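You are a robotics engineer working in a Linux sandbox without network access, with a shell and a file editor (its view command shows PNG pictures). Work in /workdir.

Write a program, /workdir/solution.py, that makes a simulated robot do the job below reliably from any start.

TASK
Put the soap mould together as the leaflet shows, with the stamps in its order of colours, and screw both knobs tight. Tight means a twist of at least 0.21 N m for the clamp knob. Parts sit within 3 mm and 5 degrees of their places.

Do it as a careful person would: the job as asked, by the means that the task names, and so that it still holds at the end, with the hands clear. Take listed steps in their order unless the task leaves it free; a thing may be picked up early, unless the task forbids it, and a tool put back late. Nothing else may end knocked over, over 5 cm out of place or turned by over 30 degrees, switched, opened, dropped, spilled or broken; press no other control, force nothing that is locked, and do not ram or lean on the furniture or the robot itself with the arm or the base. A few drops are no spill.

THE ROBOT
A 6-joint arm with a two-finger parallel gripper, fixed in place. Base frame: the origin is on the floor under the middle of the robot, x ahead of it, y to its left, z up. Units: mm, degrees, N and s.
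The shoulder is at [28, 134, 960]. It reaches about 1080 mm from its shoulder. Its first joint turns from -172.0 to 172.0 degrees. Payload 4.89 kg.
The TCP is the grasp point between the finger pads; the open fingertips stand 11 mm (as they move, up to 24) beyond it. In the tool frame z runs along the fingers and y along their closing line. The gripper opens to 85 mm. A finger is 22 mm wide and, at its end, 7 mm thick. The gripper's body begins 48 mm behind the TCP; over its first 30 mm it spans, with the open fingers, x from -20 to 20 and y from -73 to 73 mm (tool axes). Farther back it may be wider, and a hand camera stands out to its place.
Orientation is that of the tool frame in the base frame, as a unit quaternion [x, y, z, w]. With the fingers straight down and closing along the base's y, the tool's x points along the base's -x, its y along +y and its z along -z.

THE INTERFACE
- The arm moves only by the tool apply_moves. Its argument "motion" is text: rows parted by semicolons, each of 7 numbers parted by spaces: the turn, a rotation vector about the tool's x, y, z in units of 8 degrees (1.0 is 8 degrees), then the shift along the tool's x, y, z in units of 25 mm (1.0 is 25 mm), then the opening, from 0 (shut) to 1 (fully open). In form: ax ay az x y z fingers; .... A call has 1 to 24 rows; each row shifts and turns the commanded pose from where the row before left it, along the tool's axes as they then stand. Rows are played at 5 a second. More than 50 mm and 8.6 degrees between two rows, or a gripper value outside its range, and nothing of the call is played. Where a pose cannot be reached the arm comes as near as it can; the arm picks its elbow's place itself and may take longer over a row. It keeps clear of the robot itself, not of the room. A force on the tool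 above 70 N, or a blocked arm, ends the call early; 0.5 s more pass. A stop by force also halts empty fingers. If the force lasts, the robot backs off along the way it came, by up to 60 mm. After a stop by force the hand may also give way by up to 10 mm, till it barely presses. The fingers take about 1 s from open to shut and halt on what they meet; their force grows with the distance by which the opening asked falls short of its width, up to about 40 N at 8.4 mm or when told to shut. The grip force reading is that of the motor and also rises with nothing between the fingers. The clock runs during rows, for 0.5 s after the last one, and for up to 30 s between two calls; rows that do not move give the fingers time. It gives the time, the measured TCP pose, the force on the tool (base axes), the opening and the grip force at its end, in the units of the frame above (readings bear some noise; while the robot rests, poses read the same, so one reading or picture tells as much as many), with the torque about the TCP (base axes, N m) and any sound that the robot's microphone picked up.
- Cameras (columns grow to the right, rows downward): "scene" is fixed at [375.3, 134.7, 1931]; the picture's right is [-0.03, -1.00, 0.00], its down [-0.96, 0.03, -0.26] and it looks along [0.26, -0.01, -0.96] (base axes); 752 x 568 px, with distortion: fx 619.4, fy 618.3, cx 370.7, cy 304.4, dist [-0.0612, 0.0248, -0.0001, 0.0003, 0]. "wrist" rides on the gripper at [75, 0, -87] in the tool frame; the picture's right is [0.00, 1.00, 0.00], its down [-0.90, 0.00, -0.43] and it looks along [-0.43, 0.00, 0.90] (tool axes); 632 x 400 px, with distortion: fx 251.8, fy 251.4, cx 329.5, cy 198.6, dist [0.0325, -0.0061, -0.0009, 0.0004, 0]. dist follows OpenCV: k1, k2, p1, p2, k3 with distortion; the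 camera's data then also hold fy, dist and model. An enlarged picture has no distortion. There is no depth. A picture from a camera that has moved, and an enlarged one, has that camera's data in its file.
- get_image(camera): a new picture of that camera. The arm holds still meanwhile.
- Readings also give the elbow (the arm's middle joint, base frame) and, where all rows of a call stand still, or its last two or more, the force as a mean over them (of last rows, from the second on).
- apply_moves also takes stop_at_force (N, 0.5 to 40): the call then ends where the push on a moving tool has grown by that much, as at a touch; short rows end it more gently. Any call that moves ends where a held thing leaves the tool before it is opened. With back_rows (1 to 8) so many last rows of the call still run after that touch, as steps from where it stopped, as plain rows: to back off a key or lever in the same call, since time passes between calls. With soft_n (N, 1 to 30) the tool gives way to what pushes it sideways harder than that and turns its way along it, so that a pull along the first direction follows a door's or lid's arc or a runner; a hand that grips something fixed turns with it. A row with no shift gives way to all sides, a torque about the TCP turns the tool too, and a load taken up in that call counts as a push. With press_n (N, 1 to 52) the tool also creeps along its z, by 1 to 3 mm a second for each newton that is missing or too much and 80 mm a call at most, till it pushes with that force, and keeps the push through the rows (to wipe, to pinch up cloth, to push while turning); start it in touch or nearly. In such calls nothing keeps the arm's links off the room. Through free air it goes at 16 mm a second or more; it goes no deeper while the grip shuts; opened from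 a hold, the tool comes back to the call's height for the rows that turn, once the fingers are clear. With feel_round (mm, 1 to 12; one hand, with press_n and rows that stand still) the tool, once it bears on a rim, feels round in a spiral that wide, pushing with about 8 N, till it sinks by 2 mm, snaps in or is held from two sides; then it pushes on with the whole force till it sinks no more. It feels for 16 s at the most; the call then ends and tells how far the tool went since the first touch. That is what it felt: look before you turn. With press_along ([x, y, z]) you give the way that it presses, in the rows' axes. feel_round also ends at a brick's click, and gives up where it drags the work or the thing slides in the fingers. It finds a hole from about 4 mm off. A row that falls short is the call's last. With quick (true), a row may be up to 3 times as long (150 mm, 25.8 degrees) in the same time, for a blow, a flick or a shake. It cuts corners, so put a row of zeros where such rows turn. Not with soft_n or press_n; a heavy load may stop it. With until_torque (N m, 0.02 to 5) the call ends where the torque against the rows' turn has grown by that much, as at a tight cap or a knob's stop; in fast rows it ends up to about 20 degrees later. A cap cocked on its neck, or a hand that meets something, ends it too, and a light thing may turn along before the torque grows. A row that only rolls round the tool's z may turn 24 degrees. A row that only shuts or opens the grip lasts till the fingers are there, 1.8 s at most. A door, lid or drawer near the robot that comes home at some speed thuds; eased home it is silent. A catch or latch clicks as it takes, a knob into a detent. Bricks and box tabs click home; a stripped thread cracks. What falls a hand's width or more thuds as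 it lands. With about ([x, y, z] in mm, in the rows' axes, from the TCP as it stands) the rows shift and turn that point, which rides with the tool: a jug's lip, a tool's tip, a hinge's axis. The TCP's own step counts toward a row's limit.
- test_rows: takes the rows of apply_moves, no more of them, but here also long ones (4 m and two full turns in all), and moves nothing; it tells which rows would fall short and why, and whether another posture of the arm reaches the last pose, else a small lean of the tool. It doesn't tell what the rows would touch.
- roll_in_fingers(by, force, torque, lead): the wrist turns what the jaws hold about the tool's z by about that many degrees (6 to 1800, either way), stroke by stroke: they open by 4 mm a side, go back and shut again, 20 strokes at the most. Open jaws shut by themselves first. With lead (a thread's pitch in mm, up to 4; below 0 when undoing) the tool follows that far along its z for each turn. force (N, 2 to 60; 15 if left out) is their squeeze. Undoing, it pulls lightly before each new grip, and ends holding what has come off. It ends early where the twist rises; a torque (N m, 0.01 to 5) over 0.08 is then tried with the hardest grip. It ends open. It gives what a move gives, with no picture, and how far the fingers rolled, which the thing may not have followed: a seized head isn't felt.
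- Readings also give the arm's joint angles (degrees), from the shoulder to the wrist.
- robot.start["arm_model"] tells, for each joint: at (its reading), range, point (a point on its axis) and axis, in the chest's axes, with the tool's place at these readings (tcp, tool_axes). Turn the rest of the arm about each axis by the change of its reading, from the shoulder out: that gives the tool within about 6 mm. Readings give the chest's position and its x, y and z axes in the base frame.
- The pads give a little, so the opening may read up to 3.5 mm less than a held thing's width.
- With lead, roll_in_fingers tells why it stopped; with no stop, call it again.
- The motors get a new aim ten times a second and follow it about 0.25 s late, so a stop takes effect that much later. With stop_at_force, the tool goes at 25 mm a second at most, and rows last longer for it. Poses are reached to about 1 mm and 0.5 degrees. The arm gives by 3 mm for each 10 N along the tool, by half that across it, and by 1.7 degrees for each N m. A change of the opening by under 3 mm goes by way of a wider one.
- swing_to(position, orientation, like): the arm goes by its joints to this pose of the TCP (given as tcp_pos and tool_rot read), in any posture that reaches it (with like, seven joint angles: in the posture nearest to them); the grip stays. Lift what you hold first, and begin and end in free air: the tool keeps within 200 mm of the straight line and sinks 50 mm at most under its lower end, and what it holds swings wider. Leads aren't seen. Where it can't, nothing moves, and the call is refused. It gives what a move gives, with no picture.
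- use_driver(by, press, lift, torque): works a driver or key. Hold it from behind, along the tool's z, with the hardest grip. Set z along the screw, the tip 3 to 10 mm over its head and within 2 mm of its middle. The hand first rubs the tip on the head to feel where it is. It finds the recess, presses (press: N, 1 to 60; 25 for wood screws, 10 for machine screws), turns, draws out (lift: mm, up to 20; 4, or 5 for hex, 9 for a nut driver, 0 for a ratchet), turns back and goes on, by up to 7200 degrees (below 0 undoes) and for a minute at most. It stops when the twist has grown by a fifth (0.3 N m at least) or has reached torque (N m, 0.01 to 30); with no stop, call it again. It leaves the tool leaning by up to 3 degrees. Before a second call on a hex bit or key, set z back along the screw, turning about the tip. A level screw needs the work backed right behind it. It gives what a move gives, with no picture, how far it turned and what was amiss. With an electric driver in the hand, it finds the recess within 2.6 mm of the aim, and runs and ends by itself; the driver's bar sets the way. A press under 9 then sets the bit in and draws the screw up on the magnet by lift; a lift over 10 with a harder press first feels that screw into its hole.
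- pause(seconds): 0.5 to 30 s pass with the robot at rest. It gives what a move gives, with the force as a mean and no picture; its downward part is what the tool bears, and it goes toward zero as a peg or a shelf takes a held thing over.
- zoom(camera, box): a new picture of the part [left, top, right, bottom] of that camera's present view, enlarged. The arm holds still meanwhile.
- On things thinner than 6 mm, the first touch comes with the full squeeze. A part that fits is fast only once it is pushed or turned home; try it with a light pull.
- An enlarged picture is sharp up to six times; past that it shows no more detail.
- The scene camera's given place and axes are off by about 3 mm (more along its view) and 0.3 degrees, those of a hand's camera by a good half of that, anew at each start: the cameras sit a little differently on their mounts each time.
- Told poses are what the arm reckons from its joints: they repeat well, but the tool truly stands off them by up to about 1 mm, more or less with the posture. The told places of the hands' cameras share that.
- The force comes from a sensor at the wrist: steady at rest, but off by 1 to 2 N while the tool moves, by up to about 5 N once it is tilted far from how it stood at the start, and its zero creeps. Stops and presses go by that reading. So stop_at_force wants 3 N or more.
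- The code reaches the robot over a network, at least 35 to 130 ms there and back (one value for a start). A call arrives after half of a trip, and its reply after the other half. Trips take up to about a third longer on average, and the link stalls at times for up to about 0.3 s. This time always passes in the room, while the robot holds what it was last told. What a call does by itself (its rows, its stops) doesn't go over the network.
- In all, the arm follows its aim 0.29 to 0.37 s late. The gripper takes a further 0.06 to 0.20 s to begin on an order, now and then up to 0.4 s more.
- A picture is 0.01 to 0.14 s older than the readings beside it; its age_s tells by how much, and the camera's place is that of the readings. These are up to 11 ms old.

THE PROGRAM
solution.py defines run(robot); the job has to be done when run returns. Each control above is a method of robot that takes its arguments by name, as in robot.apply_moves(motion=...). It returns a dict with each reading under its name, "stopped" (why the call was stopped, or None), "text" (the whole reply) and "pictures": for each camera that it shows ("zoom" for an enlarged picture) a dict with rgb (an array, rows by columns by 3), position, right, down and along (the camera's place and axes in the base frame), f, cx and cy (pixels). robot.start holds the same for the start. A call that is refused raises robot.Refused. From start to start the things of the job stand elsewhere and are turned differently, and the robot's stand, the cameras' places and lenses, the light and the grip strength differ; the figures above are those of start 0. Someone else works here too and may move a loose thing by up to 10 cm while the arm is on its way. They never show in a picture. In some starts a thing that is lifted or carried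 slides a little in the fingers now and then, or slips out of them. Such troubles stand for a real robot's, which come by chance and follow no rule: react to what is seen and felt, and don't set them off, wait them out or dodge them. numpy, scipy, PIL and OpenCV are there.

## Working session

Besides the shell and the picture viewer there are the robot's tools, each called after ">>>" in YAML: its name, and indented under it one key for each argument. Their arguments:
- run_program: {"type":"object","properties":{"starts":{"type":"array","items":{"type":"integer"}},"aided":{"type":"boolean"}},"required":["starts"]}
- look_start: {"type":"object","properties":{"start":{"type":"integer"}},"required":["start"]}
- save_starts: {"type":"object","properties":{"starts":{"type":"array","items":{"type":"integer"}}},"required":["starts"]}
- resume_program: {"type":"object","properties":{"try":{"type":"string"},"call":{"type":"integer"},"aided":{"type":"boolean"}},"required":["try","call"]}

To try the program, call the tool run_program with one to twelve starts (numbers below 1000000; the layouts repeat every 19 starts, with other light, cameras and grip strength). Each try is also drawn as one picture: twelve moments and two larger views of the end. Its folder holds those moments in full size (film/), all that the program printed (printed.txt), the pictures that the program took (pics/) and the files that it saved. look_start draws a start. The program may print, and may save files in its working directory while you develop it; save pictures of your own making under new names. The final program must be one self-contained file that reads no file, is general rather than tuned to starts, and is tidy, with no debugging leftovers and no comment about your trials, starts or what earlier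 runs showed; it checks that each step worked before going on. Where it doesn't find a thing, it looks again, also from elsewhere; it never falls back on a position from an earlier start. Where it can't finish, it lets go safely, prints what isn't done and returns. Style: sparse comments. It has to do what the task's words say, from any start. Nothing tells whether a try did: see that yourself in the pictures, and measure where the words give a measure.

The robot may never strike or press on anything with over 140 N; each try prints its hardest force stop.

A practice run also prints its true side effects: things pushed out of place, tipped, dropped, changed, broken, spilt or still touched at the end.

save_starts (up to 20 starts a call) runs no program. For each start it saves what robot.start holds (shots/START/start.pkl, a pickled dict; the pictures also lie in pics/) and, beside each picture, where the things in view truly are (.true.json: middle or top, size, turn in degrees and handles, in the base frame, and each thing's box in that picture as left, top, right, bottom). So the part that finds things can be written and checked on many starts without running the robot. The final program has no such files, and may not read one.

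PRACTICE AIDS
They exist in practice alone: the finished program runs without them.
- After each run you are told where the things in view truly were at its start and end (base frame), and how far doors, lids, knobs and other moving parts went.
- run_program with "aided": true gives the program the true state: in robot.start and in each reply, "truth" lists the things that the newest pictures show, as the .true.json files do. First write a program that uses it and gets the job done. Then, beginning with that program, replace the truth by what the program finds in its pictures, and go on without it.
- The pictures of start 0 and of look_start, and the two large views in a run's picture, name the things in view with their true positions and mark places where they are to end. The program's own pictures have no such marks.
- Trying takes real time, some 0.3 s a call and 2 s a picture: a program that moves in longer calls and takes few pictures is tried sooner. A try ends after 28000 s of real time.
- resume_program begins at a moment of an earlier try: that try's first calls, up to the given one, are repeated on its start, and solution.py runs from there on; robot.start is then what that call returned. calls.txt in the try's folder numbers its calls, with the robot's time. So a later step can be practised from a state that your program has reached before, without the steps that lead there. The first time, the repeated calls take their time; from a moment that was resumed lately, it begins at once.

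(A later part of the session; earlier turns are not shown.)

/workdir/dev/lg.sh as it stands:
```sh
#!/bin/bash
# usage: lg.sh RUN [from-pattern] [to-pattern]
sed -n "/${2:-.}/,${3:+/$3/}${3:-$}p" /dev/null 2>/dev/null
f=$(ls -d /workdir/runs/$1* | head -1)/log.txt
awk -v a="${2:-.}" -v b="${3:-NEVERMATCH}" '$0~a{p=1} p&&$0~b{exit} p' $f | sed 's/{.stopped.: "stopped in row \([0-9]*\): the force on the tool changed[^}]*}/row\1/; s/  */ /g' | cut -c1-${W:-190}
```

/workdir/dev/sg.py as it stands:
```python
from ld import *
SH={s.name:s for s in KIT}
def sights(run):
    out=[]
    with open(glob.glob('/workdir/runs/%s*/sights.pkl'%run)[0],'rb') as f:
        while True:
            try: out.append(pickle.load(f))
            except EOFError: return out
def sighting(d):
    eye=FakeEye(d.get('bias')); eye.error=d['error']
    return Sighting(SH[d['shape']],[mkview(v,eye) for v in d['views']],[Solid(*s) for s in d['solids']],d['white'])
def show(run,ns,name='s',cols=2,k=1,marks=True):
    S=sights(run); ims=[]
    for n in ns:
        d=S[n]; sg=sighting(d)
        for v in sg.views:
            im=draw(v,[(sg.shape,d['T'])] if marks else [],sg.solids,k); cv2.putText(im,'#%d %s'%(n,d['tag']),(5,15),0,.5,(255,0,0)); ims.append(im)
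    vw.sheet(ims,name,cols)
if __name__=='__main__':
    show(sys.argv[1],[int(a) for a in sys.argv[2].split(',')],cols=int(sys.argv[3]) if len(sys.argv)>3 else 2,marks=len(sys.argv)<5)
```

```bash
cd /workdir && cat src/d_vision.py
```

```text
# ---------------------------------------------------------------- pictures and edge fitting

class View:
    """An enlarged picture from the hand's camera."""

    def __init__(self, picture, eye, opening):
        self.eye, self.opening, self.rgb = eye, opening, picture["rgb"]
        axes = np.array([picture["right"], picture["down"], picture["along"]], float).T
        self.told = pose(Rotation.from_matrix(axes).as_matrix(), picture["position"])
        self.f, self.centre = picture["f"], np.array([picture["cx"], picture["cy"]])
        self.levels = {}

    @property
    def mount(self):
        """Where the camera would be if it sat just as it should on the hand."""
        return pose(self.eye.bias[:3, :3].T @ self.told[:3, :3], self.told[:3, 3] - self.eye.bias[:3, 3])

    @property
    def T(self):
        return self.mount @ self.eye.error

    @property
    def tool(self):
        return self.mount @ inv(CAMERA)

    def level(self, n):
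        if n not in self.levels:
            self.levels[n] = cv2.pyrDown(self.level(n - 1)) if n else self.rgb
        return self.levels[n]

    def project(self, points):
        local = carry(inv(self.T), points)
        return local[..., :2] / np.maximum(local[..., 2:], 1) * self.f + self.centre

    def ray(self, pixel):
        return self.T[:3, :3] @ np.r_[(np.asarray(pixel) - self.centre) / self.f, 1]

    def frames(self, pixels, border=4):
        return ((pixels > border) & (pixels < np.array(self.rgb.shape[1::-1]) - 1 - border)).all(-1)

    def shows(self, points, solids=(), grow=1.0):
        """Which points lie in the picture with neither the fingers nor the solids before them."""
        seen = self.frames(self.project(points))
        eye, tool = self.T[:3, 3], self.tool
        for solid in [part.moved(tool) for part in finger_solids(self.opening)] + list(solids):
            if seen.any():
                seen[seen] = ~solid.hides(eye, points[seen], grow)
        return seen

    def free(self):
        """A mask of the pixels that the fingers leave free."""
        mask = np.pad(np.ones(np.array(self.rgb.shape[:2]) - 2, np.uint8), 1)
        for solid in finger_solids(self.opening)[1:]:
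            if solid.T[2, 3] > -70:
                outline = self.project(carry(self.tool, solid.skin(200)))
                hull = cv2.convexHull(np.clip(outline, -9000, 9000).astype(np.int32))
                cv2.fillConvexPoly(mask, hull, 0)
                cv2.polylines(mask, [hull], True, 0, int(self.f / 40))
        return mask

    def colours(self, points):
        pixels = self.project(points).astype(np.float32)
        grid = pixels.reshape(len(pixels), -1, 2)
        found = cv2.remap(self.rgb, grid[..., 0], grid[..., 1], cv2.INTER_LINEAR)
        return found.reshape(*pixels.shape[:-1], 3).astype(float)


class Eye:
    """The hand's camera. bias is how its told pose differs from the tool's readings, in the base's axes;
    error is how far it truly sits from its seat on the hand."""

    def __init__(self, robot, arm):
        self.robot, self.arm = robot, arm
        self.lens = robot.start["pictures"]["wrist"]
        self.size = np.array(self.lens["rgb"].shape[1::-1], float)
        self.error, self.bias, self.biases = np.eye(4), np.eye(4), []

    def zoom(self, middle, times):
        half = self.size / times / 2
        middle = np.clip(middle, half, self.size - half)
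        reply = self.robot.zoom(camera="wrist", box=[float(v) for v in (*middle - half, *middle + half)])
        view = View(reply["pictures"]["zoom"], self, self.arm.width)
        mount = self.arm.T @ CAMERA
        self.biases.append(np.r_[(view.told - mount)[:3, 3], mount[:3, :3] @ gap(mount, view.told)[3:]])
        self.bias = twist(np.median(self.biases[:200], axis=0))
        return view

    def pixels(self, tool, points):
        local = carry(inv(tool @ CAMERA @ self.error), points)
        flat = local[..., :2] / np.maximum(local[..., 2:], 1)
        spread = (flat ** 2).sum(-1, keepdims=True)
        k1, k2 = self.lens["dist"][:2]
        warp = 1 + k1 * np.minimum(spread, 2.5) + k2 * np.minimum(spread, 2.5) ** 2
        return flat * warp * self.lens["f"] + (self.lens["cx"], self.lens["cy"])

    def shoot(self, points, least=2.5, most=6.0):
        """As few pictures as hold the points, each enlarged at least so many times."""
        pixels = self.pixels(self.arm.T, points)
        pixels = pixels[((pixels > 0) & (pixels < self.size)).all(1)]
        if not len(pixels):
            return []
        low, high = pixels.min(0) - 7, pixels.max(0) + 7
        counts = np.ceil((high - low) / self.size * least).astype(int)
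        cell = (high - low) / counts
        times = min(most, (self.size / cell).min())
        middles = [low + cell * (np.array(index) + 0.5) for index in np.ndindex(*counts)]
        return [self.zoom(m, times) for m in middles if (np.abs(pixels - m) < cell / 2).all(1).any()]

    def panorama(self):
        return [self.zoom(self.size * (u, v), 2.4) for v in (0.21, 0.6) for u in (0.3, 0.7)]


class Trace:
    """The edges of a shape that one view shows, and the picture's contrast across them."""
    STEP = 0.5

    def __init__(self, shape, T, view, solids, lengthwise):
        self.view = view
        eye = carry(inv(T), view.T[:3, 3])
        sight = unit(eye - shape.edges[:, :3])
        facing = np.maximum((sight * shape.edges[:, 6:9]).sum(1), (sight * shape.edges[:, 9:]).sum(1))
        keep = (facing > 0.07) & (np.abs((sight * shape.edges[:, 3:6]).sum(1)) < 0.93)
        if not lengthwise:
            keep &= np.abs(shape.edges[:, 3]) < 0.9
        if not shape.disc:
            keep &= ~shape.solid.hides(eye, shape.edges[:, :3], -0.4)
        keep[keep] = view.shows(carry(T, shape.edges[keep, :3]), solids, 0.8)
        self.edges, self.line = shape.edges[keep], shape.line[keep]

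    def scan(self, T, reach):
        view = self.view
        points = carry(T, self.edges[:, :3])
        self.origin = view.project(points)
        along = unit(view.project(points + self.edges[:, 3:6] @ T[:3, :3].T) - self.origin)
        self.across = along[:, ::-1] * (1, -1)
        self.scale = view.f / np.median(carry(inv(view.T), points)[:, 2])
        self.reach = max(2.0, reach * self.scale)
        level = int(np.clip(np.ceil(np.log2(self.reach / 14)), 0, 3))
        self.grain = 2 ** level
        count = int((self.reach / self.grain + 3) / self.STEP)
        steps = np.arange(-count, count + 1) * self.STEP
        self.offsets = steps * self.grain
        line = (self.origin / self.grain)[:, None] + steps[:, None] * self.across[:, None]
        profile = 0
        for aside in (-1.2, 0, 1.2):
            grid = (line + aside * along[:, None]).astype(np.float32)
            profile = profile + cv2.remap(view.level(level), grid[..., 0], grid[..., 1], cv2.INTER_CUBIC,
                                          borderMode=cv2.BORDER_REPLICATE) / np.float32(3)
        slope = ndimage.gaussian_filter1d(profile, 0.75 / self.STEP, axis=1, order=1) / self.STEP
        light = ndimage.uniform_filter1d(profile.mean(2), 9, axis=1)
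        self.contrast = np.linalg.norm(slope, axis=2) / (light + 40)
        self.strength = self.contrast ** 2 / (self.contrast ** 2 + 0.03 ** 2)

    def match(self):
        """For each sample the offset of the likeliest edge, and its strength."""
        c = self.contrast
        peak = np.zeros(c.shape, bool)
        peak[:, 1:-1] = (c[:, 1:-1] >= c[:, :-2]) & (c[:, 1:-1] > c[:, 2:])
        merit = peak * self.strength * c ** 0.3 * np.exp(-(self.offsets / self.reach) ** 2)
        best = np.clip(merit.argmax(1), 1, c.shape[1] - 2)
        rows = np.arange(len(best))
        before, at, after = c[rows, best - 1], c[rows, best], c[rows, best + 1]
        fine = np.clip((before - after) / (2 * (before - 2 * at + after) - 1e-9), -1, 1)
        return self.offsets[best] + fine * self.STEP * self.grain, self.strength[rows, best] * peak[rows, best]

    def slopes(self, T):
        """Pixels across each edge for a step of the part (six numbers) and of the camera (six more)."""
        to_camera = inv(self.view.T) @ T
        local = carry(to_camera, self.edges[:, :3])
        sideways = -(self.across * local[:, :2]).sum(1) / local[:, 2]
        push = np.c_[self.across, sideways] * self.view.f / local[:, 2:]
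        own = push @ to_camera[:3, :3]
        return np.hstack([own, np.radians(np.cross(self.edges[:, :3], own)), -push, -np.radians(np.cross(local, push))])


def traces_of(shape, T, views, solids, lengthwise=True):
    near = [s for s in solids if s.distance(T[:3, 3]) < shape.size.max() / 2 + 120
            and (s.T[2, 3] + np.abs(s.T[2, :3]) @ s.half > T[2, 3] - shape.size.min() / 2 + 2)]
    traces = [Trace(shape, T, view, near, lengthwise) for view in views
              if view.frames(view.project(carry(T, shape.edges[::7, :3]))).any()]
    return [trace for trace in traces if len(trace.edges) > (5 if lengthwise else 1)]


def slide(traces, T, moves, reach):
    """Of some small steps of the part, the one that lays most of its edges on contrast."""
    total = np.zeros(len(moves))
    for trace in traces:
        trace.scan(T, reach)
        index = np.rint((trace.slopes(T)[:, :6] @ moves.T - trace.offsets[0]) / (trace.STEP * trace.grain))
        inside = (index >= 0) & (index < len(trace.offsets))
        merit = trace.strength * np.minimum(trace.contrast / 0.15, 1) ** 0.5
        found = np.take_along_axis(merit, np.where(inside, index, 0).astype(int), 1) * inside
        total += (found / np.sqrt(np.bincount(trace.line)[trace.line])[:, None]).sum(0)
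    return moves[np.argmax(total - 1e-3 * np.linalg.norm(moves, axis=1))]


def tally(traces, T, strict=False):
    """How much edge the pictures bear out, and how much is in sight; short edges count for more than their length."""
    found = total = 0.0
    for trace in traces:
        trace.scan(T, 0.8)
        offset, strength = trace.match()
        miss = np.abs(offset) / np.hypot(1.2, 0.5 * trace.scale)
        hits = np.minimum(strength / 0.5, 1) * (1 / (1 + 6 * miss ** 2) if strict else miss < 1)
        weights = 1 / np.sqrt(np.bincount(trace.line)[trace.line])
        found, total = found + hits @ weights, total + weights.sum()
    return found, total


def fit(shape, T, views, solids=(), slack=(3, 3, 1, 1, 1, 2), search=0.0, reaches=(2, 1.2, 0.7, 0.5), eye=None):
    """Lays a shape's edges on those in the views. Gives its pose and the share of them that is borne out.

    slack is how far the pose may be from T, along and round its own axes; search is the radius of a first
    search over the table; with eye, that camera's error is fitted too.
    """
    traces = traces_of(shape, T, views, solids)
    if not traces:
        return T, 0.0
    if search:
        span = np.linspace(-search, search, 2 * int(min(search / 0.6, 12)) + 1)
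        moves = np.array([(x, y, 0) for x in span for y in span]) @ T[:3, :3]
        T = T @ twist(slide(traces, T, np.hstack([moves, 0 * moves]), 1.3 * search))
        traces = traces_of(shape, T, views, solids) or traces
    guess, count = T, 12 if eye else 6
    stiffness = 1 / np.r_[slack, 2, 2, 2, 0.3, 0.3, 0.3][:count] ** 2
    for reach in reaches:
        slopes, offsets, weights, widths = [], [], [], []
        for trace in traces:
            trace.scan(T, reach)
            offset, strength = trace.match()
            noise = np.hypot(0.5 * trace.grain, 0.12 * trace.scale)
            slopes.append(trace.slopes(T)[:, :count] / noise)
            offsets.append(offset / noise)
            weights.append(strength ** 2 / np.sqrt(np.bincount(trace.line)[trace.line]))
            widths.append(np.full(len(offset), max(1.0, 0.25 * trace.reach / noise)))
        slopes, offsets, weights, widths = map(np.concatenate, (slopes, offsets, weights, widths))
        drift = np.r_[gap(guess, T), gap(np.eye(4), eye.error) if eye else []]
        step = np.zeros(count)
        for loosen in (3, 2, 1.4, 1, 1):
            trust = weights / (1 + ((offsets - slopes @ step) / (widths * loosen)) ** 2) ** 2
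            step = np.linalg.solve(slopes.T @ (slopes * trust[:, None]) + np.diag(stiffness),
                                   slopes.T @ (trust * offsets) - stiffness * drift)
        T = T @ twist(step[:6])
        if eye:
            eye.error = eye.error @ twist(step[6:])
    found, total = tally(traces, T)
    return T, (found + 1.5) / (total + 3)
```

```bash
cd /workdir && cat dev/log.py dev/drop.py dev/fast.py dev/build.py; ls runs/029_start81
```

```text
import pickle, os, time as _t, traceback
np.set_printoptions(precision=1, suppress=True, linewidth=200)
_S = {'n': 0, 'calls': 0}
def _log(*a):
    with open('log.txt', 'a') as f: print('%4d %6.1f' % (_S['calls'], _S['job'].arm.reply['clock']), *a, file=f)
def _p6(T):
    L = inv(_S['job'].bench.frame) @ T
    return np.r_[L[:3, 3], Rotation.from_matrix(L[:3, :3]).as_euler('xyz', degrees=True)]
def _keep(tag, sg, T0, T):
    _S['n'] += 1; eye = _S['job'].scout.eye
    d = dict(tag=tag, shape=sg.shape.name, T0=T0, T=T, white=sg.white, error=eye.error, bias=eye.bias, solids=[(s.T, s.half, s.disc) for s in sg.solids],
             views=[dict(rgb=cv2.imencode('.jpg', v.rgb, [1, 97, cv2.IMWRITE_JPEG_SAMPLING_FACTOR, cv2.IMWRITE_JPEG_SAMPLING_FACTOR_444])[1], told=v.told, f=v.f, centre=v.centre, opening=v.opening) for v in sg.views])
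    with open('sights.pkl', 'ab') as f: pickle.dump(d, f)
    return _S['n'] - 1
def _wrap(cls, name, after):
    old = getattr(cls, name)
    def new(self, *a, **k):
        r = old(self, *a, **k); after(self, r, *a, **k); return r
    setattr(cls, name, new)
import sys as _sys
def _fit_after(sg, r, T, *a, **k):
    who = _sys._getframe(2).f_code.co_name
    if who in ('pick', 'measure_hold', 'advance', 'check_place'): _log('  %s#%d' % (who, _keep(who, sg, T, r[0])), gap(T, r[0]), '%.2f' % r[1])
def _rec_after(sg, r, T, *a):
    who = _sys._getframe(2).f_code.co_name
    if who == 'inspect': _log('  inspect#%d' % _keep(who, sg, T, r[0]), sg.shape.name, _p6(r[0]), gap(T, r[0])[:3], '%.2f' % r[1])
    elif _S['job'].left: _log('  stock#%d' % _keep(who, sg, T, r[0]), sg.shape.name, _p6(r[0]), '%.2f' % r[1])
_wrap(Sighting, 'fit', _fit_after); _wrap(Sighting, 'recognise', _rec_after)
def _held_after(sg, r, hold):
    tool = sg.views[0].tool; D = r[0] @ inv(hold); d = np.r_[r[0][:3, 3] - hold[:3, 3], gap(np.eye(4), D)[3:]]
    _log('  hold#%d' % _keep('hold', sg, tool @ hold, tool @ r[0]), d, '%.2f' % r[1], 'w', _S['job'].arm.width, 'SLID' * bool(np.abs(d).max() > 1.8))
_wrap(Sighting, 'held', _held_after)
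def _move_after(pl, m):
    if m is None: return _log('  plan none')
    _log('  plan', 'final' if m.final else 'stage', 'c%.1f' % m.cost, 'play', m.grip.play, 'tool', _p6(m.start @ inv(m.grip.hold)), '->', _p6(m.end @ inv(m.grip.hold)))
_wrap(Planner, 'next_move', _move_after)
_wrap(Hand, 'tip_in', lambda h, r, *a: _log('  tip', r, 'F', h.arm.force, 'M', np.round(h.arm.reply['moment'], 2).tolist()))
_wrap(Hand, 'push_home', lambda h, r, tool, *a: _log('  push', r, (h.arm.T - tool)[:3, 3], 'F', h.arm.force, 'w', h.arm.width))
_wrap(Hand, 'drop_in', lambda h, r, seat: _log('  drop', np.array([p.T[2, 3] - seat[2, 3] for p in h.bench.parts if apart(p.T, seat)[0] < 15 and max(apart(p.T, seat)[1:]) < 1])))
def _cal_after(s, r, v): _log('cal', s.bench.mould[:3, 3], np.round(gap(s.bench.frame, s.bench.mould)[3:], 2).tolist(), round(bearing(s.bench.mould[:3, 0]), 2), np.round(gap(np.eye(4), s.eye.error), 2).tolist())
_wrap(Scout, 'calibrate', _cal_after)
_wrap(Scout, 'check_mould', lambda s, r: _log('mould', s.bench.mould[:3, 3], round(bearing(s.bench.mould[:3, 0]), 2)))
def _state():
    job = _S['job']; b = job.bench; e = job.scout.eye
    d = dict(mould=b.mould, leaflet=(b.leaflet.T, b.leaflet.half), parts=[(p.shape.name, p.T, p.fitted, p.tight) for p in b.parts], eye=(e.lens, e.size, e.error, e.bias, e.biases),
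             white=job.scout.white, order=job.scout.order, done=20 - len(job.left), opening=job.arm.opening, aim=job.arm.aim, origin=job.arm.origin)
    pickle.dump(d, open('state%02d.pkl' % d['done'], 'wb'))
_fill = Job.fill
def _fill2(job, place):
    _state(); _log('PLACE', 20 - len(job.left), place.shape.name); _fill(job, place)
Job.fill = _fill2
_init = Trouble.__init__
def _tr(self, *a): _init(self, *a); _log('TROUBLE', *a)
Trouble.__init__ = _tr
class _Robot:
    def __init__(s, r): s.r = r; s.start = r.start; s.Refused = r.Refused
    def __getattr__(s, name):
        def call(**k):
            r = getattr(s.r, name)(**k); _S['calls'] += 1
            odd = {q: v for q, v in r.items() if v and ('sound' in q or 'hear' in q or q == 'stopped' or 'reach' in q)}
            f = np.linalg.norm(r.get('contact_force', [0]))
            if odd or f > 15: _log('    ', name, odd, 'F', r.get('contact_force'), 'w', r.get('gripper_width'), r.get('gripper_force'), 'z', r.get('tcp_pos', [0, 0, 0])[2], *([r['text'].replace('\n', ' ')[-150:]] if name == 'roll_in_fingers' and odd else []))
            return r
        return call
_jinit = Job.__init__
def _ji(job, robot):
    if RESUME:
        d = pickle.load(open(RESUME, 'rb')); robot.start = dict(robot.start); robot.start['pictures'] = {'wrist': d['eye'][0]}
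        robot.start['arm_model'] = {'point': [d['origin'] - robot.start['chest position']]}
    _jinit(job, robot); _S['job'] = job
    if RESUME:
        SH = {s.name: s for s in KIT}; b = job.bench; e = job.scout.eye
        b.leaflet = Solid(*d['leaflet']); b.set_mould(d['mould']); e.lens, e.size, e.error, e.bias, e.biases = d['eye']
        for n, T, fitted, tight in d['parts']: p = Part(SH[n], T); p.fitted, p.tight = fitted, tight; b.parts.append(p)
        job.scout.white, job.scout.order, job.arm.opening, job.arm.aim = d['white'], d['order'], d['opening'], d['aim']
        Scout.first_look = lambda s: None
        globals()['places'] = lambda order, old=places: [old(order)[i] for i in (ONLY or range(d['done'], 20))]
    elif ONLY: globals()['places'] = lambda order, old=places: [old(order)[i] for i in ONLY]
Job.__init__ = _ji
_wrap(Hand, 'shut', lambda h, r, part, grip, tool: _log('  shut', part.shape.name, gap(tool, h.arm.T), 'F', h.arm.force, 'M', np.round(h.arm.reply['moment'], 2).tolist()) if part.fitted or tool[2, 2] > -0.9 else None)
RESUME = ONLY = None
_run = run
def run(robot):
    try: _run(_Robot(robot))
    except Exception: traceback.print_exc(limit=-4); _log(traceback.format_exc())
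DROPS = {}
_insert = Hand.insert
_rng = np.random.default_rng()
def _drop_insert(hand, place, seat):
    job = _S['job']; name = place.shape.name.split()[-1] if place.shape.disc else place.shape.name
    if not DROPS.get(name): return _insert(hand, place, seat)
    mode = DROPS[name].pop(0)
    if mode is None: return _insert(hand, place, seat)
    arm, bench = hand.arm, hand.bench
    goal = raised(seat, place.mouth + 24) @ inv(bench.hold)
    way, last = [], arm.aim
    for T in bench.route(goal): way += arm.between(last, T, 20); last = T
    n = int(len(way) * mode)
    if n: arm.play(way[:n])
    _log('DROP', name, mode, _p6(arm.T @ bench.hold))
    arm.opening = min(85, hand.grip.width + 25)
    arm.play(way[n:n + 4] + way[n:n + 4][-1:] * 3 or [arm.aim] * 4); arm.set_fingers(0)
    raise Trouble('dropped on purpose')
Hand.insert = _drop_insert
def _screw(self, seat):
    knob = self.bench.held
    self.arm.read(self.robot.roll_in_fingers(by=90, force=25, torque=TIGHT, lead=THREAD_PITCH))
    self.let_go(); knob.T = pose(seat[:3, :3], (*seat[:2, 3], knob.T[2, 3])); knob.tight = True
Hand.screw = _screw
_seated = Job.seated
Job.seated = lambda job, part, place: part.tight and np.hypot(*(part.T - job.bench.mould @ place.T)[:2, 3]) < 2.4 if part.shape is KNOB else _seated(job, part, place)
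import sys,glob
src=''.join(open(f).read() for f in sorted(glob.glob('/workdir/src/*.py')))
open('/workdir/dev/lib.py','w').write(src)
for h in sys.argv[1:]: src+='\n\n'+open('/workdir/dev/'+h+'.py').read()
open('/workdir/solution.py','w').write(src.rstrip()+'\n')
compile(src,'solution','exec')
calls.txt
film
film.png
log.txt
pics
printed.txt
sights.pkl
solution.py
state14.pkl
state15.pkl
```

```bash
cd /workdir && W=230 dev/lg.sh 029_start81 | grep -n -i -E "PLACE|TROUBLE|PLAN|reach" | head -60
```

```text
3: 57 39.2 PLACE 14 mould side
5: 63 74.4 plan final c0.9 play 14 tool [-200.1 0. 34. -179.7 -0. -90. ] -> [ 78. -0. 46.4 -179.9 -0. 90. ]
12: 88 111.2 PLACE 15 mould side
14: 94 118.4 plan stage c17.7 play 14 tool [-296.1 84.8 -20.6 90.1 0. 89.9] -> [ 190. -390. 28.5 180. 0. 90. ]
15: 96 120.6 apply_moves {'out of reach, approached as far as the arm can': "row 23 (row 23: the arm would meet the robot's body; short by 7.0 mm and 6.0 degrees)"} F [0.4, 0.4, 1.1] w 29.4 0.1 z 787.8
16: 96 126.0 TROUBLE the move ended early: out of reach
17: 98 127.2 apply_moves {'out of reach, approached as far as the arm can': "row 1 (row 1: the arm would meet the robot's body; short by 11.0 mm and 0.0 degrees)"} F [0.4, 0.2, 1.5] w 29.4 0.0 z 787.8
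19: 105 137.4 plan stage c17.7 play 14 tool [-296.1 84.6 -20.5 90.1 0.1 89.8] -> [ 190. -390. 28.5 180. 0. 90. ]
20: 107 139.7 apply_moves {'out of reach, approached as far as the arm can': "row 22 (row 22: the arm would meet the robot's body; short by 3.0 mm and 3.0 degrees)"} F [0.4, 0.0, 1.2] w 29.4 0.0 z 788.1
21: 107 144.9 TROUBLE the move ended early: out of reach
22: 109 146.1 apply_moves {'out of reach, approached as far as the arm can': "row 1 (row 1: the arm would meet the robot's body; short by 11.0 mm and 0.0 degrees)"} F [0.2, 0.1, 1.2] w 29.4 0.0 z 788.1
24: 116 156.3 plan stage c17.3 play 14 tool [-296. 84.7 -20.6 -90.1 -0.1 -90.2] -> [ 190. -470. 28.5 180. 0. 90. ]
25: 118 159.2 apply_moves {'out of reach, approached as far as the arm can': "row 15 (row 15: the arm would meet the robot's body; short by 10.0 mm and 5.0 degrees)"} F [-0.2, 0.5, 1.1] w 30.4 0.1 z 789.0
26: 118 163.0 TROUBLE the move ended early: out of reach
27: 120 164.2 apply_moves {'out of reach, approached as far as the arm can': "row 1 (row 1: the arm would meet the robot's body; short by 8.0 mm and 0.0 degrees)"} F [0.4, 0.6, 0.8] w 30.4 0.1 z 789.8
30: 134 179.4 plan stage c17.3 play 14 tool [-296. 84.8 -20.6 -90. -0.1 -90.1] -> [ 190. -470. 28.5 180. 0. 90. ]
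31: 136 182.6 apply_moves {'out of reach, approached as far as the arm can': "row 15 (row 15: the arm would meet the robot's body; short by 10.0 mm and 5.0 degrees)"} F [0.7, 0.4, 1.7] w 30.4 0.1 z 788.9
32: 136 186.4 TROUBLE the move ended early: out of reach
33: 138 187.6 apply_moves {'out of reach, approached as far as the arm can': "row 1 (row 1: the arm would meet the robot's body; short by 8.0 mm and 0.0 degrees)"} F [0.8, 1.0, 1.2] w 30.4 0.0 z 790.0
35: 144 195.8 plan stage c19.4 play 14 tool [-296.1 104.8 -20.7 90. 0. 89.9] -> [ 190. -370. 28.5 180. 0. 90. ]
36: 146 198.5 apply_moves {'out of reach, approached as far as the arm can': "row 24 (row 24: the arm would meet the robot's body; short by 7.0 mm and 6.0 degrees)"} F [0.6, 0.7, 1.7] w 30.4 0.1 z 782.4
37: 146 204.1 TROUBLE the move ended early: out of reach
38: 148 205.2 apply_moves {'out of reach, approached as far as the arm can': "row 1 (row 1: the arm would meet the robot's body; short by 11.0 mm and 0.0 degrees)"} F [0.4, 0.5, 1.6] w 30.4 0.0 z 782.3
40: 155 215.1 plan stage c19.4 play 14 tool [-296. 104.8 -20.6 90. 0. 89.8] -> [ 190. -370. 28.5 180. 0. 90. ]
41: 157 218.2 apply_moves {'out of reach, approached as far as the arm can': "row 23 (row 23: the arm would meet the robot's body; short by 4.0 mm and 3.0 degrees)"} F [0.1, 0.2, 1.4] w 30.4 0.1 z 783.0
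42: 157 223.6 TROUBLE the move ended early: out of reach
43: 159 224.8 apply_moves {'out of reach, approached as far as the arm can': "row 1 (row 1: the arm would meet the robot's body; short by 11.0 mm and 0.0 degrees)"} F [0.7, 0.7, 1.7] w 30.4 0.1 z 782.9
46: 174 242.2 plan stage c18.9 play 14 tool [-295.9 104.9 -20.6 -90. -0. -90.1] -> [ 190. -490. 28.5 180. 0. 90. ]
47: 176 245.7 apply_moves {'out of reach, approached as far as the arm can': "row 15 (row 15: the arm would meet the robot's body; short by 6.0 mm and 3.0 degrees)"} F [0.3, 0.7, 1.8] w 30.4 0.1 z 782.9
48: 176 249.5 TROUBLE the move ended early: out of reach
49: 178 250.6 apply_moves {'out of reach, approached as far as the arm can': "row 1 (row 1: the arm would meet the robot's body; short by 11.0 mm and 0.0 degrees)"} F [-0.1, 0.6, 2.0] w 30.4 0.0 z 782.7
51: 184 258.7 plan stage c18.9 play 14 tool [-295.9 104.7 -20.5 -90. -0. -90.1] -> [ 190. -490. 28.5 180. 0. 90. ]
52: 186 262.2 apply_moves {'out of reach, approached as far as the arm can': "row 15 (row 15: the arm would meet the robot's body; short by 6.0 mm and 3.0 degrees)"} F [0.5, 0.9, 0.9] w 30.4 0.1 z 783.1
53: 186 265.9 TROUBLE the move ended early: out of reach
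54: 188 267.1 apply_moves {'out of reach, approached as far as the arm can': "row 1 (row 1: the arm would meet the robot's body; short by 11.0 mm and 0.0 degrees)"} F [0.1, 0.8, 1.4] w 30.4 0.1 z 782.9
56: 194 275.2 plan stage c21.8 play 14 tool [-296.2 64.7 -20.4 90. 0.1 89.8] -> [ 190. -410. 28.5 180. 0. 90. ]
57: 196 278.8 apply_moves {'out of reach, approached as far as the arm can': "row 23 (row 23: the arm would meet the robot's body; short by 6.0 mm and 5.0 degrees)"} F [-0.1, 0.7, 1.3] w 30.4 0.1 z 780.7
58: 196 284.2 TROUBLE the move ended early: out of reach
59: 198 287.4 TROUBLE there is no clear way for the hand
60: 199 288.8 TROUBLE there is no clear way for the hand
61: 200 290.4 TROUBLE there is no clear way for the hand
64: 215 306.0 plan stage c21.8 play 14 tool [-296.1 65. -20.5 90. 0.1 89.8] -> [ 190. -410. 28.5 180. 0. 90. ]
65: 217 309.7 apply_moves {'out of reach, approached as far as the arm can': "row 23 (row 23: the arm would meet the robot's body; short by 5.0 mm and 4.0 degrees)"} F [0.5, 0.5, 0.8] w 30.4 0.1 z 780.1
66: 217 315.1 TROUBLE the move ended early: out of reach
67: 219 318.3 TROUBLE there is no clear way for the hand
68: 220 319.9 TROUBLE there is no clear way for the hand
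71: 235 335.4 plan stage c21.3 play 14 tool [-296.3 64.7 -20.4 -90.1 -0.1 -90.2] -> [ 190. -450. 28.5 180. 0. 90. ]
72: 237 338.2 apply_moves {'out of reach, approached as far as the arm can': "row 14 (row 14: the arm would meet the robot's body; short by 6.0 mm and 3.0 degrees)"} F [-0.3, 0.7, 1.1] w 30.4 0.0 z 780.4
73: 237 341.8 TROUBLE the move ended early: out of reach
74: 239 344.9 TROUBLE there is no clear way for the hand
75: 240 346.5 TROUBLE there is no clear way for the hand
76: 240 346.5 TROUBLE the mould side could not be fitted
77: 240 346.5 TROUBLE there is no clear way for the hand
```

```bash
cd /workdir && grep -l "left the fingers\|thud" runs/*/log.txt | while read f; do echo "== $f"; grep -n -B6 -m3 "left the fingers" $f | sed 's/  */ /g' | cut -c1-220; done 2>/dev/null | head -150
```

```text
== runs/019_start29/log.txt
== runs/021_start38/log.txt
== runs/021_start47/log.txt
147- 545 912.6 hold#86 [-0.7 1. 10.8 0.5 3. 0.1] 0.90 w 3.9 SLID
148- 549 924.5 hold#87 [-0.2 -0.2 0.1 -0. 0.2 0.3] 0.91 w 3.9 
149- 554 931.7 apply_moves {'stopped': "stopped in row 3: the force on the tool changed by as much as was asked; the commanded pose now lies on the row's line, as far along as the tool got"} F [-1.0, 0.5, -0.8] w 3.9 21.
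150- 562 942.6 inspect#88 long divider [-201.2 208. 2. 179.9 -0.4 90.3] [ 8.7 1.3 -8.4] 0.96
151- 562 942.6 plan stage c12.7 play 14 tool [-201.2 200.4 25. -179.8 37.4 -89.6] -> [-176.9 200. 110.9 180. -53. 180. ]
152- 565 948.9 pick#89 [ 0.2 -0.3 -0.1 0.2 0.1 -0. ] 0.91
153: 573 963.0 TROUBLE the long divider has left the fingers
== runs/022_start62/log.txt
== runs/025_start81/log.txt
1- 24 19.0 cal [714.8 175.1 765.7] [0.03, 0.08, -0.0] 0.02 [0.25, -0.06, -1.27, -0.07, 0.12, -0.19]
2- 57 37.7 cal [714.9 175.1 765.7] [-0.01, 0.04, 0.0] -0.02 [0.54, -0.06, -1.11, -0.06, 0.06, -0.17]
3- 57 37.7 PLACE 16 mould side
4- 63 73.0 inspect#0 mould side [-200.1 -0. 5. 0.3 -0. -90. ] [ 0.1 -0.1 0.3] 0.98
5- 63 73.0 plan final c0.9 play 14 tool [-200.2 0. 34. -179.7 -0. -90. ] -> [ 78. 0. 46.4 -180. 0. 90. ]
6- 66 78.5 pick#1 [ 0.3 0.4 0.1 -0. 0.1 -0. ] 0.97
7: 72 87.6 TROUBLE the mould side has left the fingers
== runs/028_start98/log.txt
66- 347 460.2 stock#35 mould end [-98.7 84. -6.1 178.3 2.1 88.9] 0.68
67- 347 460.2 stock#36 mould end [-131.3 -43. 60.4 -2.2 -0.1 90.2] 0.60
68- 351 467.9 inspect#37 mould end [-266.3 119.9 -22.3 89.9 -0.1 88.2] [-0.1 -0.2 0. ] 0.98
69- 351 467.9 plan stage c26.1 play 14 tool [-305.3 121.1 -22.4 89.9 -0.1 88.2] -> [-200. 200. 41. 180. 0. -90.]
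70- 355 475.1 pick#38 [-0.6 0.1 1. 0.2 -0.2 -0.2] 0.92
71- 374 498.0 shut mould end [ 0. 0.1 0.2 -0.1 -0.1 -0.4] F [0.7 1.4 0.6] M [-0.11, 0.13, 0.01]
72: 375 499.9 TROUBLE the mould end has left the fingers
== runs/029_start117/log.txt
== runs/029_start79/log.txt
```

```bash
cd /workdir && W=200 dev/lg.sh 029_start98 | head -60
```

```text
 24 17.2 cal [765.2 175.1 766.1] [0.02, 0.05, -0.0] -0.1 [0.68, -0.48, 1.69, -0.1, 0.07, -0.08]
 57 33.8 cal [765.2 175.1 766.1] [0.05, 0.04, -0.0] -0.01 [0.67, -0.69, 1.69, -0.14, 0.08, -0.16]
 57 33.8 PLACE 14 mould side
 63 68.7 inspect#0 mould side [-147.9 0. 5. 179.5 -0.1 90. ] [ 0.2 0. -0.1] 0.99
 63 68.7 plan final c1.0 play 14 tool [-148.2 0. 34. -179.5 0.1 -90. ] -> [ 78. -0. 46.4 -180. -0. 90. ]
 66 73.7 pick#1 [-0.5 0.1 -0. 0. 0. 0. ] 0.97
 77 86.4 hold#2 [-0.3 0.1 -0. 0.2 0.1 -0.1] 0.96 w 12.1 
 78 86.4 apply_moves {'stopped': 'stopped in row 8: the held thing left the tool; the commanded pose is now the measured one'} F [-0.7, -0.7, -0.4] w 0.0 27.3 z 925.0
 78 89.2 TROUBLE the move ended early: stopped in row 8: the held thing left the tool; the commanded pose is now the measured one
 95 98.0 stock#3 mould side [-129.7 -0.3 -7.2 -77.4 0.1 -90. ] 0.94
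 95 98.0 stock#4 mould side [ -98.1 4.9 2.5 -179.1 0.2 -90. ] 0.63
 95 98.0 stock#5 mould side [-86.4 2.5 -1.3 -4.8 0. -90. ] 0.73
 95 98.0 stock#6 mould side [-92.2 -3.5 30.4 -45.4 0.8 89.8] 0.64
 101 107.3 inspect#7 mould side [-199.8 -0. 4.9 0.5 0.1 -90. ] [-0.1 0. 0.1] 0.99
 101 107.3 plan final c1.0 play 14 tool [-200. -0.1 33.9 -179.5 0.1 -90. ] -> [ 78. -0. 46.4 -180. -0. 90. ]
 104 112.0 pick#8 [ 0.1 0.1 -0. -0. 0. -0. ] 0.97
 112 120.9 hold#9 [-0. -0.1 0. -0.1 0.1 -0. ] 0.96 w 12.1 
 116 129.2 hold#10 [ 0.1 0.1 2. 0. 0.1 -0. ] 0.96 w 12.1 SLID
 119 136.6 tip True F [-4.2 0.2 5.4] M [-0.08, 0.12, 0.01]
 120 137.8 push True [-0.1 0.4 0.7] F [-4.8 0.2 7.1] w 12.1
 124 141.2 advance#11 [ 0.1 0.1 -0.1 -0.3 -0. -0.1] 0.97
 124 141.2 PLACE 15 mould side
 130 147.5 inspect#12 mould side [-129.9 -0.5 -7.4 -78. 0.1 -90. ] [ 0.2 0.2 -0.3] 0.98
 130 147.5 plan none
 130 147.5 TROUBLE there is no room to grip a mould side
 137 159.8 inspect#13 mould side [-130. -0.6 -7.8 -77.9 0.2 -90. ] [ 0.2 0.3 -0.1] 0.98
 137 159.8 plan none
 137 159.8 TROUBLE there is no room to grip a mould side
 144 169.7 inspect#14 mould side [-129.8 -0.4 -7.6 -77.6 0.2 -90. ] [-0.2 -0.2 0.2] 0.98
 144 169.7 plan none
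 144 169.7 TROUBLE there is no room to grip a mould side
 153 181.8 mould [765.2 175.1 766.1] -0.01
 159 187.9 inspect#15 mould side [-129.9 -0.6 -7.6 -77.9 0.2 -90. ] [ 0.2 -0. -0.2] 0.98
 159 187.9 plan none
 159 187.9 TROUBLE there is no room to grip a mould side
 166 199.0 inspect#16 mould side [-130. -0.9 -7.9 -77.9 0.2 -90. ] [ 0.3 0.3 -0.1] 0.94
 166 199.0 plan stage c32.8 play 7 tool [-131.4 3.3 14.3 -173.3 27.6 93.1] -> [-266.5 475.7 1.4 180. 28. -90. ]
 170 210.8 pick#17 [ 0.4 -0.2 0.3 -0.2 0. -0.2] 0.95
 176 217.4 apply_moves row2 F [-2.4, -0.6, 3.2] w 52.3 0.0 z 786.7
 176 219.3 TROUBLE the fingers met something on their way in
 184 229.1 inspect#18 mould side [-129.8 -0.3 -7.5 -77.9 0.1 -90. ] [-1. -0.1 -0. ] 0.98
 184 229.1 plan none
 184 229.1 TROUBLE there is no room to grip a mould side
 193 242.0 mould [765.2 175.1 766.1] -0.01
 199 248.1 inspect#19 mould side [-130.1 -0.4 -7.5 -77.7 0.1 -90. ] [ 0.1 -0.1 -0.3] 0.98
 199 248.1 plan stage c32.6 play 7 tool [-131.5 -4.7 14.6 173.5 27.9 -93.1] -> [-266.5 475.7 1.4 180. 28. -90. ]
 203 260.4 pick#20 [-0.4 0.2 0.1 -0.1 -0. -0. ] 0.95
 206 262.6 apply_moves row2 F [0.6, 0.7, 0.8] w 52.3 0.1 z 786.2
 206 264.6 TROUBLE the fingers met something on their way in
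 214 272.5 inspect#21 mould side [-130. -0.3 -7.5 -77.5 0.1 -90.1] [ 0.3 -0.2 0. ] 0.98
 214 272.5 plan stage c32.6 play 7 tool [-131.5 -4.6 14.6 173.7 27.9 -93. ] -> [-266.5 475.7 1.4 180. 28. -90. ]
 218 287.4 pick#22 [-0.7 -0. 0.1 -0.2 -0. -0. ] 0.95
 221 289.6 apply_moves row2 F [0.6, -0.4, 1.5] w 52.3 0.0 z 786.3
 221 291.6 TROUBLE the fingers met something on their way in
 229 299.5 inspect#23 mould side [-130. -0.4 -7.3 -77.4 0. -90.1] [ 0.8 -0.2 -0. ] 0.97
 229 299.5 plan stage c32.7 play 7 tool [-131.5 3.9 14.8 -173.9 27.8 92.8] -> [-266.5 475.7 1.4 180. 28. -90. ]
 233 316.4 pick#24 [-0. 0.2 0.2 -0.1 0.1 0. ] 0.95
 239 323.0 apply_moves row2 F [-1.1, -0.7, 3.4] w 52.3 0.0 z 786.2
 239 324.9 TROUBLE the fingers met something on their way in
 249 334.6 mould [765.2 175.1 766.1] -0.01
```

```bash
cd /workdir && ./py dev/sg.py 029_start98 12,16,17 3 && ls runs/029_start98/film | head -20
```

```text
00_0s.png
01_25s.png
02_79s.png
03_96s.png
04_127s.png
05_166s.png
06_211s.png
07_270s.png
08_351s.png
09_417s.png
10_528s.png
11_628s.png
```

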